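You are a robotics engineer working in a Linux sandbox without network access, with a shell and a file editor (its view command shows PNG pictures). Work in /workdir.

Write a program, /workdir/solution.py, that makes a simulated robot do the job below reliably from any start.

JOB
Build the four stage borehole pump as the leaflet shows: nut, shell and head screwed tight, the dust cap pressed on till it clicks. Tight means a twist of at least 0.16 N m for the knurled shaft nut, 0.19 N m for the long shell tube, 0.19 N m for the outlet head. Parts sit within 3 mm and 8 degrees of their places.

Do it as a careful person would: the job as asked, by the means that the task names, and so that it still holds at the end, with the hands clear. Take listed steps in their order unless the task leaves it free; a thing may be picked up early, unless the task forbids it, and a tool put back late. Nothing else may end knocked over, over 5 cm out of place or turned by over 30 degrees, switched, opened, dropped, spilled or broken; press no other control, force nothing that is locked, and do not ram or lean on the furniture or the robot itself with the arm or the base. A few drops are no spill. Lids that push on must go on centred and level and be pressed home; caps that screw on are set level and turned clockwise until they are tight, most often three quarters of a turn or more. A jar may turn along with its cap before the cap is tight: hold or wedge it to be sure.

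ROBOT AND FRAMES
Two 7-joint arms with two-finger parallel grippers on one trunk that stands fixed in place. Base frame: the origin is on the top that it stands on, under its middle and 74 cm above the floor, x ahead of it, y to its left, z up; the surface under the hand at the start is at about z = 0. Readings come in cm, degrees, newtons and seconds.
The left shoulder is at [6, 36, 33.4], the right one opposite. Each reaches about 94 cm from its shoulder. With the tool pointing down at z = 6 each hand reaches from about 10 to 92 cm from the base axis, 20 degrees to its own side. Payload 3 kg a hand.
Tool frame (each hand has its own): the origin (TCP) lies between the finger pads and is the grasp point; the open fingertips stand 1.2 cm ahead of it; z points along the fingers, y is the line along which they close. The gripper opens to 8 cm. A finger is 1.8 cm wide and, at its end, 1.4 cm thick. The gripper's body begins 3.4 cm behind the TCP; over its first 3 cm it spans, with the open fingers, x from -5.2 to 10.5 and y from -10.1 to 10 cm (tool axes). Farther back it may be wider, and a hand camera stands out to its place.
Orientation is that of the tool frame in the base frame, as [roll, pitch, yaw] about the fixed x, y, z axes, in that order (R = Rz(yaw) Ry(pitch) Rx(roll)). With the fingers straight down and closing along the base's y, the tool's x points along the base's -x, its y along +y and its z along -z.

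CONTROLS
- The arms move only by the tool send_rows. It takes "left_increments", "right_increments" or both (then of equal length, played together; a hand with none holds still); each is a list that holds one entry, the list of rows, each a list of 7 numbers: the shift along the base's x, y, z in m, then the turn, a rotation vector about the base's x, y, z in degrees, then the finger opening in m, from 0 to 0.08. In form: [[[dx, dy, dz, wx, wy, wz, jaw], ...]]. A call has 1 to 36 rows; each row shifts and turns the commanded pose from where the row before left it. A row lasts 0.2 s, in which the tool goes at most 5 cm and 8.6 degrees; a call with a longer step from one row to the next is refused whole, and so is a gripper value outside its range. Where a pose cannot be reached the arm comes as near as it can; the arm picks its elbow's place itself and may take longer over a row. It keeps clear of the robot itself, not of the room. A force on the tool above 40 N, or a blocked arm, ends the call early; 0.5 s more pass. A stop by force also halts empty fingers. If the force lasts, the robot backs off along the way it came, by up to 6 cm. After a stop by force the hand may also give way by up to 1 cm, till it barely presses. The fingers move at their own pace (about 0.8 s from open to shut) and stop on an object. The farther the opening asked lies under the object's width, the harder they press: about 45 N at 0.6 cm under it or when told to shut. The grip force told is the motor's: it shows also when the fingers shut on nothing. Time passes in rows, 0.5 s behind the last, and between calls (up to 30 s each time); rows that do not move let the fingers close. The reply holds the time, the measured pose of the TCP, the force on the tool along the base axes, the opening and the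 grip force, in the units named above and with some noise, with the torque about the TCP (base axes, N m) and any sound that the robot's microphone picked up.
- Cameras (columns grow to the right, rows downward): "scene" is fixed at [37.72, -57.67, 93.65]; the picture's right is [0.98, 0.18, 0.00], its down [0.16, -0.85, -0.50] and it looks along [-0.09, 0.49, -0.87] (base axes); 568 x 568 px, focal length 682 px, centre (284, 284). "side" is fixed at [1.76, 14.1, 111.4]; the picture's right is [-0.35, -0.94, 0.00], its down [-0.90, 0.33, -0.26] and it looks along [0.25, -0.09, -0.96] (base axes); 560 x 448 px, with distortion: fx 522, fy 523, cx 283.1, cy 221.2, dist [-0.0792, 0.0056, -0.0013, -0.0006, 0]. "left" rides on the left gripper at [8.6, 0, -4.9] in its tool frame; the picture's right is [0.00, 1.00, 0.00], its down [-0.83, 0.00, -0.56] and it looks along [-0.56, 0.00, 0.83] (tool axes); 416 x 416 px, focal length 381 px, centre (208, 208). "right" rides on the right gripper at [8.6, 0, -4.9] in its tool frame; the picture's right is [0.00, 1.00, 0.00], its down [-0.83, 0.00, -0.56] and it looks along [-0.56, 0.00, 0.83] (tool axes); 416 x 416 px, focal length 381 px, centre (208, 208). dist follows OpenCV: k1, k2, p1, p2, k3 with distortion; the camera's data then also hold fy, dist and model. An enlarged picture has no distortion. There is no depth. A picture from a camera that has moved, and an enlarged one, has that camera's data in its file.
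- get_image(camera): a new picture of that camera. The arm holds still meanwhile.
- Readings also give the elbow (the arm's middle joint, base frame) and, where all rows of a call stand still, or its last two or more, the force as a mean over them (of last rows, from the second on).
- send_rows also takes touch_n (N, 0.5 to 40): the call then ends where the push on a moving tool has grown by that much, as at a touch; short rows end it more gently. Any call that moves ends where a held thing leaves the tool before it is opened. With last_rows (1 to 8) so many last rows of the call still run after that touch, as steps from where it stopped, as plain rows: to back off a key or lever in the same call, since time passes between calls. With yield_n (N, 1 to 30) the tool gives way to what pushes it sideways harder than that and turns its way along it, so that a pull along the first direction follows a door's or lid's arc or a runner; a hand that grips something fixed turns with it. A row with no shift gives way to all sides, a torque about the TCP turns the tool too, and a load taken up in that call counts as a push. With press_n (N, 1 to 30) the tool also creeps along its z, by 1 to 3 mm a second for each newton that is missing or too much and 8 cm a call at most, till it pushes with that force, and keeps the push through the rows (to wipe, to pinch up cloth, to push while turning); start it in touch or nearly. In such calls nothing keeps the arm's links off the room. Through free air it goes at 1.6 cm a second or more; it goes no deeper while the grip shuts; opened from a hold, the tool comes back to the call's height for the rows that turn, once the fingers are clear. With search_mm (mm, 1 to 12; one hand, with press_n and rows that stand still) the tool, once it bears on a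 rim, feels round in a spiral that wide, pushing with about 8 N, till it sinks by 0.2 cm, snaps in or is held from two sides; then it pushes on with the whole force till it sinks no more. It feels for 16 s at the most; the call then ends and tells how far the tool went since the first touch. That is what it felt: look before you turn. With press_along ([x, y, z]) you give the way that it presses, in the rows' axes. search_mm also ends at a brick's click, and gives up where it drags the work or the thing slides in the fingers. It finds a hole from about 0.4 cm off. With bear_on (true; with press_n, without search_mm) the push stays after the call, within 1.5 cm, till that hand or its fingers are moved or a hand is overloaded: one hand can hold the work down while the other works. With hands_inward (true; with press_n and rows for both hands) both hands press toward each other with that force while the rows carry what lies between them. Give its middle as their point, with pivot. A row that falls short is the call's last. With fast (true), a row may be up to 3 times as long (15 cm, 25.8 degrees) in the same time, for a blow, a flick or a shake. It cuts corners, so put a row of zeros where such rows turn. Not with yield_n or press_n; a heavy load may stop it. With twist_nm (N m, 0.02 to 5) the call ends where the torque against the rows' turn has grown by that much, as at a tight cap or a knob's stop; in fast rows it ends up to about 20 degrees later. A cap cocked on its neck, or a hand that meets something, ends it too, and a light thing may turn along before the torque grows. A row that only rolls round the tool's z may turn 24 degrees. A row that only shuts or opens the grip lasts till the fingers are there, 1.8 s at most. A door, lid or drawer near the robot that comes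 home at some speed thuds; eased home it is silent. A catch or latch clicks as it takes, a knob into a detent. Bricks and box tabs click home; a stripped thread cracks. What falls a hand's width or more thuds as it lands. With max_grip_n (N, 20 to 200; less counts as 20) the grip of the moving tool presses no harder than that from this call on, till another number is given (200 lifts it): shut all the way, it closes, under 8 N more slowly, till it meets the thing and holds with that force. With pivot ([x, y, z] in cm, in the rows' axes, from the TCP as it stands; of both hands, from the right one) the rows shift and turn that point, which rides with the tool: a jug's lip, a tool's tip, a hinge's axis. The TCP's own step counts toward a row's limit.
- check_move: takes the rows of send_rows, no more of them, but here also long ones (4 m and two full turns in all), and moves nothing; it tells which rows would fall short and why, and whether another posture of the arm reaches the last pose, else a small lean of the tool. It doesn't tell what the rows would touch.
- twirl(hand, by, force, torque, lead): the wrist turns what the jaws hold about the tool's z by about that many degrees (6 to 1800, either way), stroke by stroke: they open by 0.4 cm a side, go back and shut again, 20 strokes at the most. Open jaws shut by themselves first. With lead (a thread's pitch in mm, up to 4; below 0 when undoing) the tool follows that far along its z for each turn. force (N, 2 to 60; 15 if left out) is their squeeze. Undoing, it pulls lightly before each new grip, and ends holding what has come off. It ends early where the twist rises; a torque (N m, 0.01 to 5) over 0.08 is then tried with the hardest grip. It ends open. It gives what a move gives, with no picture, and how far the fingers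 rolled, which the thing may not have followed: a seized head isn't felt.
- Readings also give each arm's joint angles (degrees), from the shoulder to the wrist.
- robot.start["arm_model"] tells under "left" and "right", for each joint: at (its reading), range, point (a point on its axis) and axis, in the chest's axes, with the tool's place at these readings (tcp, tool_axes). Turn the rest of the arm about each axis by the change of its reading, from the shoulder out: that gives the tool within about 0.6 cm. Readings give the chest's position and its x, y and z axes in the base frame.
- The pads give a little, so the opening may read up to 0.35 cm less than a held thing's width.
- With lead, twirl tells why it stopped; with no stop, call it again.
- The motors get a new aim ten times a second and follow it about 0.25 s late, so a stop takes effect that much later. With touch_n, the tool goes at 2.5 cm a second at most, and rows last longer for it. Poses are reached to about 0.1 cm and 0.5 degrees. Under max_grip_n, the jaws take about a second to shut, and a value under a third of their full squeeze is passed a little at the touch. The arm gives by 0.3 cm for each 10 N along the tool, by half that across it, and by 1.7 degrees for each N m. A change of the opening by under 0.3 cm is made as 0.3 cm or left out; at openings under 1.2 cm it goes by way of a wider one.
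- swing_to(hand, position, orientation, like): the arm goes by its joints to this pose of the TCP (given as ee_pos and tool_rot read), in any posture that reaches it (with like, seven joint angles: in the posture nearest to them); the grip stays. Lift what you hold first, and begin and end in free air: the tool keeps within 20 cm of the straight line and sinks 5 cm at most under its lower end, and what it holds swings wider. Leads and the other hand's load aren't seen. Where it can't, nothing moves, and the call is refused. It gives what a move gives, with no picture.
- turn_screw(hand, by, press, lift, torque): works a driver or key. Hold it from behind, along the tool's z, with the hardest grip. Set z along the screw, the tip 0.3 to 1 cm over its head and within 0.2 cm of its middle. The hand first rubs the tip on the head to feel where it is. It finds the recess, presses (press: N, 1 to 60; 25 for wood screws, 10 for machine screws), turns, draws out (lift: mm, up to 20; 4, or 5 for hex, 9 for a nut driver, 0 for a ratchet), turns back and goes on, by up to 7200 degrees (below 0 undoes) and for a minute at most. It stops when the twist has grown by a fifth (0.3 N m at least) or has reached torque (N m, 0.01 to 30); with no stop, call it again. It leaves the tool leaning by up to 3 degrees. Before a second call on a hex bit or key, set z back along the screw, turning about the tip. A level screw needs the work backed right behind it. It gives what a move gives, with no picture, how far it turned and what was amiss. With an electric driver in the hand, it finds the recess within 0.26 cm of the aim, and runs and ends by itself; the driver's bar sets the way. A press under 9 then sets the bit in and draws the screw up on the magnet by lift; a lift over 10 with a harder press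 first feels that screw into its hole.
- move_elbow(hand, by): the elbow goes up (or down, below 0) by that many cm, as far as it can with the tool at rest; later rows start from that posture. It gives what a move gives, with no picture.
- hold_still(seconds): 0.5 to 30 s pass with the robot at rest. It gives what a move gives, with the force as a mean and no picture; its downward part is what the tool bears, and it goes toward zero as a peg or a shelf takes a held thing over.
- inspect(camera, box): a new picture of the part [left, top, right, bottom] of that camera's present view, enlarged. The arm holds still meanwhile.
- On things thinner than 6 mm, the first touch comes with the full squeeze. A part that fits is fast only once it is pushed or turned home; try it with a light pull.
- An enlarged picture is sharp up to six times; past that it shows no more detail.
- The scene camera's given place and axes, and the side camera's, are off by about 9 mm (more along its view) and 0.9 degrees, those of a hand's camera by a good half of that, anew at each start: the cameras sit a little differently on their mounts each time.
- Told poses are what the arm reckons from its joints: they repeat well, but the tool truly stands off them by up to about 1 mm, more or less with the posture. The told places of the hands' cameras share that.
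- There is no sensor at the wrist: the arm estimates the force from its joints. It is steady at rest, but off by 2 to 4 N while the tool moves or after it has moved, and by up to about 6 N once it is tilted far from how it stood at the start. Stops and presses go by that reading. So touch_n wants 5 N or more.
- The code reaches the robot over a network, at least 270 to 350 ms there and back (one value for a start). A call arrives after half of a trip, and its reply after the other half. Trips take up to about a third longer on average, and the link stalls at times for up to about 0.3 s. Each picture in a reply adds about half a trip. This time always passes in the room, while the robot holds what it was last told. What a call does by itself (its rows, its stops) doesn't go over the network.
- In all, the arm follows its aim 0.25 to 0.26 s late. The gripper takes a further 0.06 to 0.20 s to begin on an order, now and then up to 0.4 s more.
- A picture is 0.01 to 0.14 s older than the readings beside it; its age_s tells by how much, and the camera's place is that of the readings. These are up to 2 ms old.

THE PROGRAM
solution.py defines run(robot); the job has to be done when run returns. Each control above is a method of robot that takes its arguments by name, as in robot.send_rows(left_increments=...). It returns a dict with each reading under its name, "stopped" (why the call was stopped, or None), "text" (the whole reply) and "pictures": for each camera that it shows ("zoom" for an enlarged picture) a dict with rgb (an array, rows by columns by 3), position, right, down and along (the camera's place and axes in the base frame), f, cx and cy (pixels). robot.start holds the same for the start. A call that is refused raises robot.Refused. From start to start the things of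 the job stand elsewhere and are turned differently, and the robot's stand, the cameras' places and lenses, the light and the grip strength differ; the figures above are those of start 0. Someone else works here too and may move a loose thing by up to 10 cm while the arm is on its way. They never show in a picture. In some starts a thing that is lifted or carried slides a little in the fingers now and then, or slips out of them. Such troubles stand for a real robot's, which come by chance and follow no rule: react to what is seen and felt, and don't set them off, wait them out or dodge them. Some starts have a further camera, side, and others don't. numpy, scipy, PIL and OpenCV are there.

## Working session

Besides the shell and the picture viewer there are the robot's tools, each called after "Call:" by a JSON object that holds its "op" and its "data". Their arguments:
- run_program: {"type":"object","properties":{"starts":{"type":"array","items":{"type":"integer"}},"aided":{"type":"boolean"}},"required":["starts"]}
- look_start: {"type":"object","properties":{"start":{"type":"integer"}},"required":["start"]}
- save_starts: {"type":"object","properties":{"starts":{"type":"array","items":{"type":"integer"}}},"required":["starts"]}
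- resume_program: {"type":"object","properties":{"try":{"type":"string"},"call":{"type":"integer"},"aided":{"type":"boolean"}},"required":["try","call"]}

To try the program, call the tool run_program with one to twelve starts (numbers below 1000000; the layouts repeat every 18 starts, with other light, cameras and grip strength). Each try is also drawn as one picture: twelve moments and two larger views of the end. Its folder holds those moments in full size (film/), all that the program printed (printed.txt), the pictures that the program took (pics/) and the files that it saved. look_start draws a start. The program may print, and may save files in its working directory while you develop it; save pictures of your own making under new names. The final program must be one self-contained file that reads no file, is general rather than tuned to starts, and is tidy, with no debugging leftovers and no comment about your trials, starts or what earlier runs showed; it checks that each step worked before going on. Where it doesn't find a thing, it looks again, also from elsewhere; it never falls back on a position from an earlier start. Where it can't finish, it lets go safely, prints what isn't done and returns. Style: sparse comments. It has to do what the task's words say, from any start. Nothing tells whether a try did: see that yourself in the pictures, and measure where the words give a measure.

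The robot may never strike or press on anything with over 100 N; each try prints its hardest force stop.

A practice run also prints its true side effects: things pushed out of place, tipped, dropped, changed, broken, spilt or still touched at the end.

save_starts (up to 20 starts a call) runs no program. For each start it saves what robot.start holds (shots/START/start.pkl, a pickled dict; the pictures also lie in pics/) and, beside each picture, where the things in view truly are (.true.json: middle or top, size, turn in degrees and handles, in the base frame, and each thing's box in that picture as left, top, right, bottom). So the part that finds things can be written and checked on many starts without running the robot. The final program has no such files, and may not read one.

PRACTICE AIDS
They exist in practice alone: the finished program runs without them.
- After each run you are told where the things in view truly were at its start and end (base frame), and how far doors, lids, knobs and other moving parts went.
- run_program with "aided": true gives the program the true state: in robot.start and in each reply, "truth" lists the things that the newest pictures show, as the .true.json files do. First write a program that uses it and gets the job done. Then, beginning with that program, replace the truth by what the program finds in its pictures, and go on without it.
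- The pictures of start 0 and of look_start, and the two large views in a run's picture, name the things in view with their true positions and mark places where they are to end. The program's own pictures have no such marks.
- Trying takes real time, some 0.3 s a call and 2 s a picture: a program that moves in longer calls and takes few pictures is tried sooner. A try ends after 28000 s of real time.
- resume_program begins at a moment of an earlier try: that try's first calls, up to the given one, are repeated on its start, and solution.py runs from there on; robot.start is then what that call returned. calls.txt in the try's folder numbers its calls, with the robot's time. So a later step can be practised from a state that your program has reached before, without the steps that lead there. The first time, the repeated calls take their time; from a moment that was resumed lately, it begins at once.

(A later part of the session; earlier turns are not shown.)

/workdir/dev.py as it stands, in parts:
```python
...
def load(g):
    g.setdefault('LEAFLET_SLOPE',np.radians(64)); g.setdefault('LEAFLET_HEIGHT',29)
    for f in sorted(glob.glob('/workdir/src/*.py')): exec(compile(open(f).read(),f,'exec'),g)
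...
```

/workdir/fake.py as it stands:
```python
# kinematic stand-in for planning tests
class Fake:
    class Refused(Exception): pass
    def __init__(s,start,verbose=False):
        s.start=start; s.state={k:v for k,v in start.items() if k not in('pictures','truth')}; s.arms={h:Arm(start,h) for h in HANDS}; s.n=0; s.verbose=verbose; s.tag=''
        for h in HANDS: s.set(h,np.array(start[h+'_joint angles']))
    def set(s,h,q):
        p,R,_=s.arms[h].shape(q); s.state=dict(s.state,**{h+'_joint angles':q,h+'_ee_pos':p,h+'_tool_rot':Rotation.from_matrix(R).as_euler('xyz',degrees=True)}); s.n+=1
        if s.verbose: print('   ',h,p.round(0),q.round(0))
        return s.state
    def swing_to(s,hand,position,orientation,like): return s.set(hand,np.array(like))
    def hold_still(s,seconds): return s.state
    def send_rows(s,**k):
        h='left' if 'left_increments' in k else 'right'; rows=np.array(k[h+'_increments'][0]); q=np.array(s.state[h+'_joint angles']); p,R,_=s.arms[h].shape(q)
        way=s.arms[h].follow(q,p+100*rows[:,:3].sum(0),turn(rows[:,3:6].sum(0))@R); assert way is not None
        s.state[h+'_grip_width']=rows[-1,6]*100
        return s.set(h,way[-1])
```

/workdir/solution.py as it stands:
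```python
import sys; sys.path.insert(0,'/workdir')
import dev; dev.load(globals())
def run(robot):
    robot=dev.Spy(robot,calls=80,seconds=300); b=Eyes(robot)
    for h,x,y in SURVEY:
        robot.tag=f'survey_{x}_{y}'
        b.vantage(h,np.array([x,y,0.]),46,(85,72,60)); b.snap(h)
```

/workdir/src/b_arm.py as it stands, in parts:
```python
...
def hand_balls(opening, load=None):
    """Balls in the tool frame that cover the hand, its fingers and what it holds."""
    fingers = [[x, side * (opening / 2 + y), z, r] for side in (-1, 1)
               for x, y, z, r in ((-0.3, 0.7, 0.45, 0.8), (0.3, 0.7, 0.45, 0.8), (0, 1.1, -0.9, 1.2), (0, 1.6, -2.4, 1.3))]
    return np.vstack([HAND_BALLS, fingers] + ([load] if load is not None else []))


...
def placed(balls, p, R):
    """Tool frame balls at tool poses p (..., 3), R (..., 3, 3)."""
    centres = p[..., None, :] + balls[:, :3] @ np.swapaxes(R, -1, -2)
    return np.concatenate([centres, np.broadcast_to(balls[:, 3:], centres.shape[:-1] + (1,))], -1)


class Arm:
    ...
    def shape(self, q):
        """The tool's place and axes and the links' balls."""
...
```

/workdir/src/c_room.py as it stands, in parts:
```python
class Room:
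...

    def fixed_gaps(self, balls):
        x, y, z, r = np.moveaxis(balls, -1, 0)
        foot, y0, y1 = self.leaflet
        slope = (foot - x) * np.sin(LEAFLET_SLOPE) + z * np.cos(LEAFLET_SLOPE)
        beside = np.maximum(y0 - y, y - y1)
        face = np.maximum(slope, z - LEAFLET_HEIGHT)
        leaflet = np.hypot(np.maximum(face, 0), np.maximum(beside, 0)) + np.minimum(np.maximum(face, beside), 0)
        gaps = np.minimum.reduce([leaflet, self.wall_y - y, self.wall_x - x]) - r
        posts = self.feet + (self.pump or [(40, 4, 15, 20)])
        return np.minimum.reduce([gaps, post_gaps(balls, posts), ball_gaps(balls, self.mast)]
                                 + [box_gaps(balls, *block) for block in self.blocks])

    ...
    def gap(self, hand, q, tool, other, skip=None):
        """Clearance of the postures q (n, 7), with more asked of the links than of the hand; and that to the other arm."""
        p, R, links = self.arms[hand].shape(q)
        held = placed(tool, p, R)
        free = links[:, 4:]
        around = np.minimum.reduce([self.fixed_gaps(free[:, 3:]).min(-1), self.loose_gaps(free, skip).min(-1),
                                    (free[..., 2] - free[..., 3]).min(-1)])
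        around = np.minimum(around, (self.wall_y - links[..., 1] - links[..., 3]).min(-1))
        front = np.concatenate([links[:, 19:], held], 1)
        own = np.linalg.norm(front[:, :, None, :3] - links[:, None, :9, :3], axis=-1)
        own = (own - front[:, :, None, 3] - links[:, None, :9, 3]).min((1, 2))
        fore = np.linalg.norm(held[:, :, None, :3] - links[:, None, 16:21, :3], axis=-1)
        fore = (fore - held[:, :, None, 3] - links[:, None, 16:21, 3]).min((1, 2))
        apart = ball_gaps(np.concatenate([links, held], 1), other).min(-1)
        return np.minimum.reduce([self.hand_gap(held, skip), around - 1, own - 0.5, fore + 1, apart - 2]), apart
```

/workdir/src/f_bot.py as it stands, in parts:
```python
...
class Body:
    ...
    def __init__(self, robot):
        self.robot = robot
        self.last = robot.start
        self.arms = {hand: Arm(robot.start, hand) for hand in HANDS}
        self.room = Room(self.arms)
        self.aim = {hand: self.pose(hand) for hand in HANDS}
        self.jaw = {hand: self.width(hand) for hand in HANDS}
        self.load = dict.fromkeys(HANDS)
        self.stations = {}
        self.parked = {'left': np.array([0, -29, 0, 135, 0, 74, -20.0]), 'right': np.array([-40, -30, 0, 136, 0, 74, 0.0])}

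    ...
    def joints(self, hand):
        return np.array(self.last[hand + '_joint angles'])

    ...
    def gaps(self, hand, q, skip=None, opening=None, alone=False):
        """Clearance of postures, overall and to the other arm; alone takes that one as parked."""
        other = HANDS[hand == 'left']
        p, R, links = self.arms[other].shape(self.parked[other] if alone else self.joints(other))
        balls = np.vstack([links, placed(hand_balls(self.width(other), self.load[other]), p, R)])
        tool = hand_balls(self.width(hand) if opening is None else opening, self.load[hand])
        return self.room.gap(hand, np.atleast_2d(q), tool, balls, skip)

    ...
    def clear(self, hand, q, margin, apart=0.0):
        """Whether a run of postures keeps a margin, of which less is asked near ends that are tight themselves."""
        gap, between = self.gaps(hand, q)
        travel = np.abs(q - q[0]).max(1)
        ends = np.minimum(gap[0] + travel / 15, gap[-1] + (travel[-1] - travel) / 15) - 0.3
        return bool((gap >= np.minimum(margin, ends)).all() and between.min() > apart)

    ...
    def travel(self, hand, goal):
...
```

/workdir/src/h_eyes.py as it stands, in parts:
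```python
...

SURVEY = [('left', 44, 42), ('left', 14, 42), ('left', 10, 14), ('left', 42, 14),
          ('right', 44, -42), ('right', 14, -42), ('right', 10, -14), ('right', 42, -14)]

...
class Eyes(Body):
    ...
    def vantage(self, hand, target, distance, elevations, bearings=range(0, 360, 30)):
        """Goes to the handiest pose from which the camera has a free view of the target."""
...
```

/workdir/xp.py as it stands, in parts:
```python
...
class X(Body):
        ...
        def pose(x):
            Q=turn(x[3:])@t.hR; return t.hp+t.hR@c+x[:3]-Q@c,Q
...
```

```bash
cd /workdir; cat > /tmp/t.py <<'E'
import dev,pickle,time; dev.load(globals()); exec(open('fake.py').read())
np.set_printoptions(precision=1,suppress=True,linewidth=170)
for s in range(18):
    b=Eyes(Fake(pickle.load(open(f'shots/{s}/start.pkl','rb'))))
    print(s,b.pose('left')[0],b.pose('right')[0],b.gaps('left',b.joints('left')),b.gaps('right',b.joints('right')),b.gaps('left',b.parked['left']),b.gaps('right',b.parked['right']))
b=Eyes(Fake(pickle.load(open(f'shots/3/start.pkl','rb'))))
def tr(h,g):
    print(h,g,b.arms[h].shape(g)[0],b.gaps(h,g)); a=b.joints(h); print(b.gaps(h,a+np.linspace(0,1,10)[:,None]*(g-a)))
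b.travel=tr
b.vantage('left',np.array([44,42,0.]),46,(85,72,60))
E
python3 - < /tmp/t.py
```

```text
0 [54.2 29.1 44.9] [ 51.8 -20.3  40.3] (array([0.]), array([28.5])) (array([6.5]), array([28.5])) (array([-0.2]), array([36.7])) (array([4.8]), array([45.]))
1 [57.8 23.2 42. ] [ 49.8 -22.7  37.7] (array([0.1]), array([25.9])) (array([6.2]), array([25.9])) (array([-0.2]), array([38.7])) (array([4.8]), array([44.5]))
2 [50.2 32.5 36.9] [51.1 -9.2 44. ] (array([0.]), array([21.])) (array([7.]), array([21.])) (array([-0.2]), array([25.8])) (array([4.8]), array([45.5]))
3 [62.3 25.6 46.1] [ 62.8 -27.9  39.3] (array([0.1]), array([32.7])) (array([2.8]), array([32.7])) (array([-0.2]), array([44.2])) (array([4.8]), array([45.]))
4 [62.9 22.1 39.8] [ 51.8 -22.7  38. ] (array([0.1]), array([25.9])) (array([6.3]), array([25.9])) (array([-0.2]), array([39.])) (array([4.8]), array([44.6]))
5 [35.5 40.6 44.2] [55.1  1.  41.6] (array([-3.4]), array([25.4])) (array([7.]), array([25.4])) (array([-0.2]), array([18.])) (array([4.8]), array([46.]))
6 [51.8 15.2 40.2] [ 64.4 -26.7  45. ] (array([0.4]), array([23.7])) (array([1.2]), array([23.7])) (array([-0.2]), array([44.5])) (array([4.8]), array([44.4]))
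7 [44.1 36.9 37.4] [53.6 -4.7 37.3] (array([-0.8]), array([22.2])) (array([7.]), array([22.2])) (array([-0.2]), array([22.4])) (array([4.8]), array([45.7]))
8 [43.7 36.8 46.7] [ 52.  -11.5  39.6] (array([-1.2]), array([28.6])) (array([7.]), array([28.6])) (array([-0.2]), array([28.3])) (array([4.8]), array([46.9]))
9 [56.  34.1 46. ] [ 56.1 -16.6  43.9] (array([0.]), array([29.8])) (array([6.8]), array([29.8])) (array([-0.2]), array([34.4])) (array([4.8]), array([45.7]))
10 [51.3 29.8 42.5] [ 58.4 -18.6  37. ] (array([0.]), array([28.1])) (array([6.6]), array([28.1])) (array([-0.2]), array([35.7])) (array([4.8]), array([44.8]))
11 [68.1 12.6 39.7] [ 47.  -39.6  37.4] (array([-2.5]), array([37.])) (array([4.4]), array([37.])) (array([-0.2]), array([46.])) (array([4.8]), array([43.2]))
12 [41.1 40.4 45.3] [60.6 -1.3 36.4] (array([-3.3]), array([25.3])) (array([5.]), array([25.3])) (array([-0.2]), array([21.7])) (array([4.8]), array([45.1]))
13 [64.  14.7 40.6] [ 51.5 -38.8  38.7] (array([0.2]), array([34.5])) (array([4.6]), array([34.5])) (array([-0.2]), array([46.])) (array([4.8]), array([43.4]))
14 [66.3 15.1 36.5] [ 55.8 -41.9  38.5] (array([-0.7]), array([37.4])) (array([4.2]), array([37.4])) (array([-0.2]), array([46.])) (array([4.8]), array([43.7]))
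15 [44.9 27.2 41.8] [ 51.2 -16.2  38.1] (array([0.1]), array([23.1])) (array([7.]), array([23.1])) (array([-0.2]), array([32.6])) (array([4.8]), array([46.4]))
16 [40.7 44.  39.1] [51.4  0.8 44.1] (array([-5.9]), array([24.3])) (array([7.]), array([24.3])) (array([-0.2]), array([16.5])) (array([4.8]), array([43.7]))
17 [56.  13.2 37.5] [ 57.4 -38.6  36.6] (array([0.4]), array([30.1])) (array([4.6]), array([30.1])) (array([-0.2]), array([46.])) (array([4.8]), array([43.3]))
right [-40. -30.   0. 136.   0.  74.   0.] [ 36.1 -61.3  41.5] (array([4.8]), array([45.]))
(array([2.8, 4.3, 5.4, 5.3, 5.3, 5.2, 5.1, 5. , 4.9, 4.8]), array([32.7, 37.4, 41.8, 46.1, 46.3, 46.6, 46.8, 47.1, 46.2, 45. ]))
left [-49.6 -31.3  46.8 134.7  -5.   78.8 -68. ] [44.6 41.  37.4] (array([2.2]), array([37.6]))
(array([0.1, 0. , 0. , 0.2, 0.4, 0.6, 1. , 1.4, 1.9, 2.2]), array([32.7, 34. , 35.4, 36.9, 38.3, 39.8, 40.6, 40.5, 39.8, 37.6]))
```

```bash
cd /workdir; python3 - <<'E'
s=open('src/c_room.py').read()
s=s.replace("(self.wall_y - links[..., 1] - links[..., 3]).min(-1))","(self.wall_y - links[:, 7:, 1] - links[:, 7:, 3]).min(-1))")
open('src/c_room.py','w').write(s)
s=open('src/f_bot.py').read()
s=s.replace("gap[0] + travel / 15, gap[-1] + (travel[-1] - travel) / 15) - 0.3","gap[0] + travel / 30, gap[-1] + (travel[-1] - travel) / 30) - 0.3")
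s=s.replace('''        self.parked = {''','''        for hand in HANDS:
            p, R, links = self.arms[hand].shape(self.joints(hand))
            self.room.admit(np.vstack([links, placed(hand_balls(8), p, R)]))
        self.parked = {''')
open('src/f_bot.py','w').write(s)
s=open('src/c_room.py').read()
s=s.replace('''    def fixed_gaps(''','''    def admit(self, balls):
        """The walls lie beyond what the robot takes up."""
        self.wall_x, self.wall_y = np.maximum((balls[:, :2] + balls[:, 3:]).max(0) + 2, (self.wall_x, self.wall_y))

    def fixed_gaps(''')
open('src/c_room.py','w').write(s)
E
cat > /tmp/t.py <<'E'
import dev,pickle,time; dev.load(globals()); exec(open('fake.py').read())
np.set_printoptions(precision=2,suppress=True,linewidth=170)
for s in range(18):
  b=Eyes(Fake(pickle.load(open(f'shots/{s}/start.pkl','rb')))); t=time.time()
  for h,x,y in SURVEY:
    b.vantage(h,np.array([x,y,0.]),46,(85,72,60)); p,R=b.pose(h)
    if s==3: print(h,x,y,p+R@CAMERA_AT,R@CAMERA_AXES[:,2],b.joints(h).round(),b.robot.n)
  print(s,b.room.wall_y,b.robot.n,round(time.time()-t,1))
E
time timeout 500 python3 - < /tmp/t.py
```

```text
0 50.96936926558844 14 2.2
1 50.925719060385724 14 2.2
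2 50.98461027804435 14 2.2
left 44 42 [42.   45.47 45.82] [ 0.04 -0.08 -1.  ] [  2. -20.   2. 134. -23.  84. -50.] 4
left 14 42 [25.5  22.08 39.84] [-0.25  0.43 -0.87] [-12. -91.  20. 171.  24.  99. 112.] 5
left 10 14 [ 8.   10.53 45.82] [ 0.04  0.08 -1.  ] [  5. -95.  22. 168.  53. 114.  80.] 6
left 42 14 [37.99 14.   45.82] [ 0.09  0.   -1.  ] [ 38.  -5. -13. 116.  11.  95.  24.] 9
right 44 -42 [ 39.99 -42.    45.82] [ 0.09  0.   -1.  ] [ -3.  -9.  -4. 120.  -4.  98.  -6.] 11
right 14 -42 [ 12.   -38.53  45.82] [ 0.04 -0.08 -1.  ] [-49. -67.  -1. 160.   5. 116.  12.] 12
right 10 -14 [  8.   -17.47  45.82] [ 0.04  0.08 -1.  ] [ 72. -39.   1. 147.   7. 101.  12.] 13
right 42 -14 [ 37.99 -14.    45.82] [ 0.09  0.   -1.  ] [ 49.  -6. -24. 116.  10.  95.  25.] 14
3 50.93930139350612 14 2.2
4 50.92945720766078 14 2.2
5 54.416895545514656 13 1.8
6 50.654378870067106 14 1.9
7 51.7602325228084 13 1.6
8 52.196929452604074 13 1.3
9 50.9883927162982 14 2.2
10 50.9961515115923 14 1.9
11 50.686948534856406 14 1.9
12 54.261373407762 13 1.6
13 50.77087426943114 14 2.4
14 50.80501537104733 14 1.8
15 50.92016560401591 14 1.5
16 56.853444289010696 13 1.3
17 50.62259751179282 14 1.6
real	0m34.135s
user	0m34.033s
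sys	0m0.195s
```

```bash
cd /workdir; python3 - <<'E'
s=open('src/c_room.py').read()
s=s.replace("self.wall_y - y, self.wall_x - x]) - r","self.wall_y - y, self.wall_x - x, x + 27]) - r")
open('src/c_room.py','w').write(s)
s=open('src/h_eyes.py').read()
s=s.replace('''SURVEY = [('left', 44, 42), ('left', 14, 42), ('left', 10, 14), ('left', 42, 14),
          ('right', 44, -42), ('right', 14, -42), ('right', 10, -14), ('right', 42, -14)]''','''SURVEY = [('right', 42, -14), ('right', 44, -42), ('right', 16, -44), ('right', 10, -14), ('right', 12, 14),
          ('left', 42, 14), ('left', 44, 42), ('left', 22, 42)]''')
open('src/h_eyes.py','w').write(s)
E
sed -i 's/(85,72,60)/(85,72,60,50)/' solution.py /tmp/t.py; sed -i 's/range(18)/(3,5,11)/' /tmp/t.py;  timeout 500 python3 - < /tmp/t.py
```

```text
right 42 -14 [ 40.02 -17.49  45.87] [ 0.04  0.08 -1.  ] [ 19.  -5.  17. 116. -10.  96. -22.] 4
right 44 -42 [ 40.   -42.01  45.87] [ 0.09  0.   -1.  ] [ -2.  -9.  -4. 120.  -4.  98.  -6.] 5
right 16 -44 [ 14.   -40.53  45.82] [ 0.04 -0.08 -1.  ] [-48. -60.  -1. 157.   5. 111.  12.] 6
right 10 -14 [  8.   -17.47  45.82] [ 0.04  0.08 -1.  ] [ 72. -39.   1. 147.   7. 101.  12.] 7
right 12 14 [12.   -0.21 43.75] [ 0.    0.31 -0.95] [ 78. -12.   4. 124.  -1.  84.  -7.] 8
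left 42 14 [39.98 17.5  45.86] [ 0.04 -0.08 -1.  ] [ 20.  -5.  17. 116. -10.  96. -22.] 11
left 44 42 [41.98 45.5  45.86] [ 0.04 -0.08 -1.  ] [  6. -20.  -2. 133. -24.  85. -49.] 12
left 22 42 [20.   45.47 45.82] [ 0.04 -0.08 -1.  ] [-34. -79.  32. 163.   2.  95. -88.] 13
3 50.93930139350612 13 1.7
5 54.416895545514656 13 2.0
11 50.686948534856406 13 1.9
```

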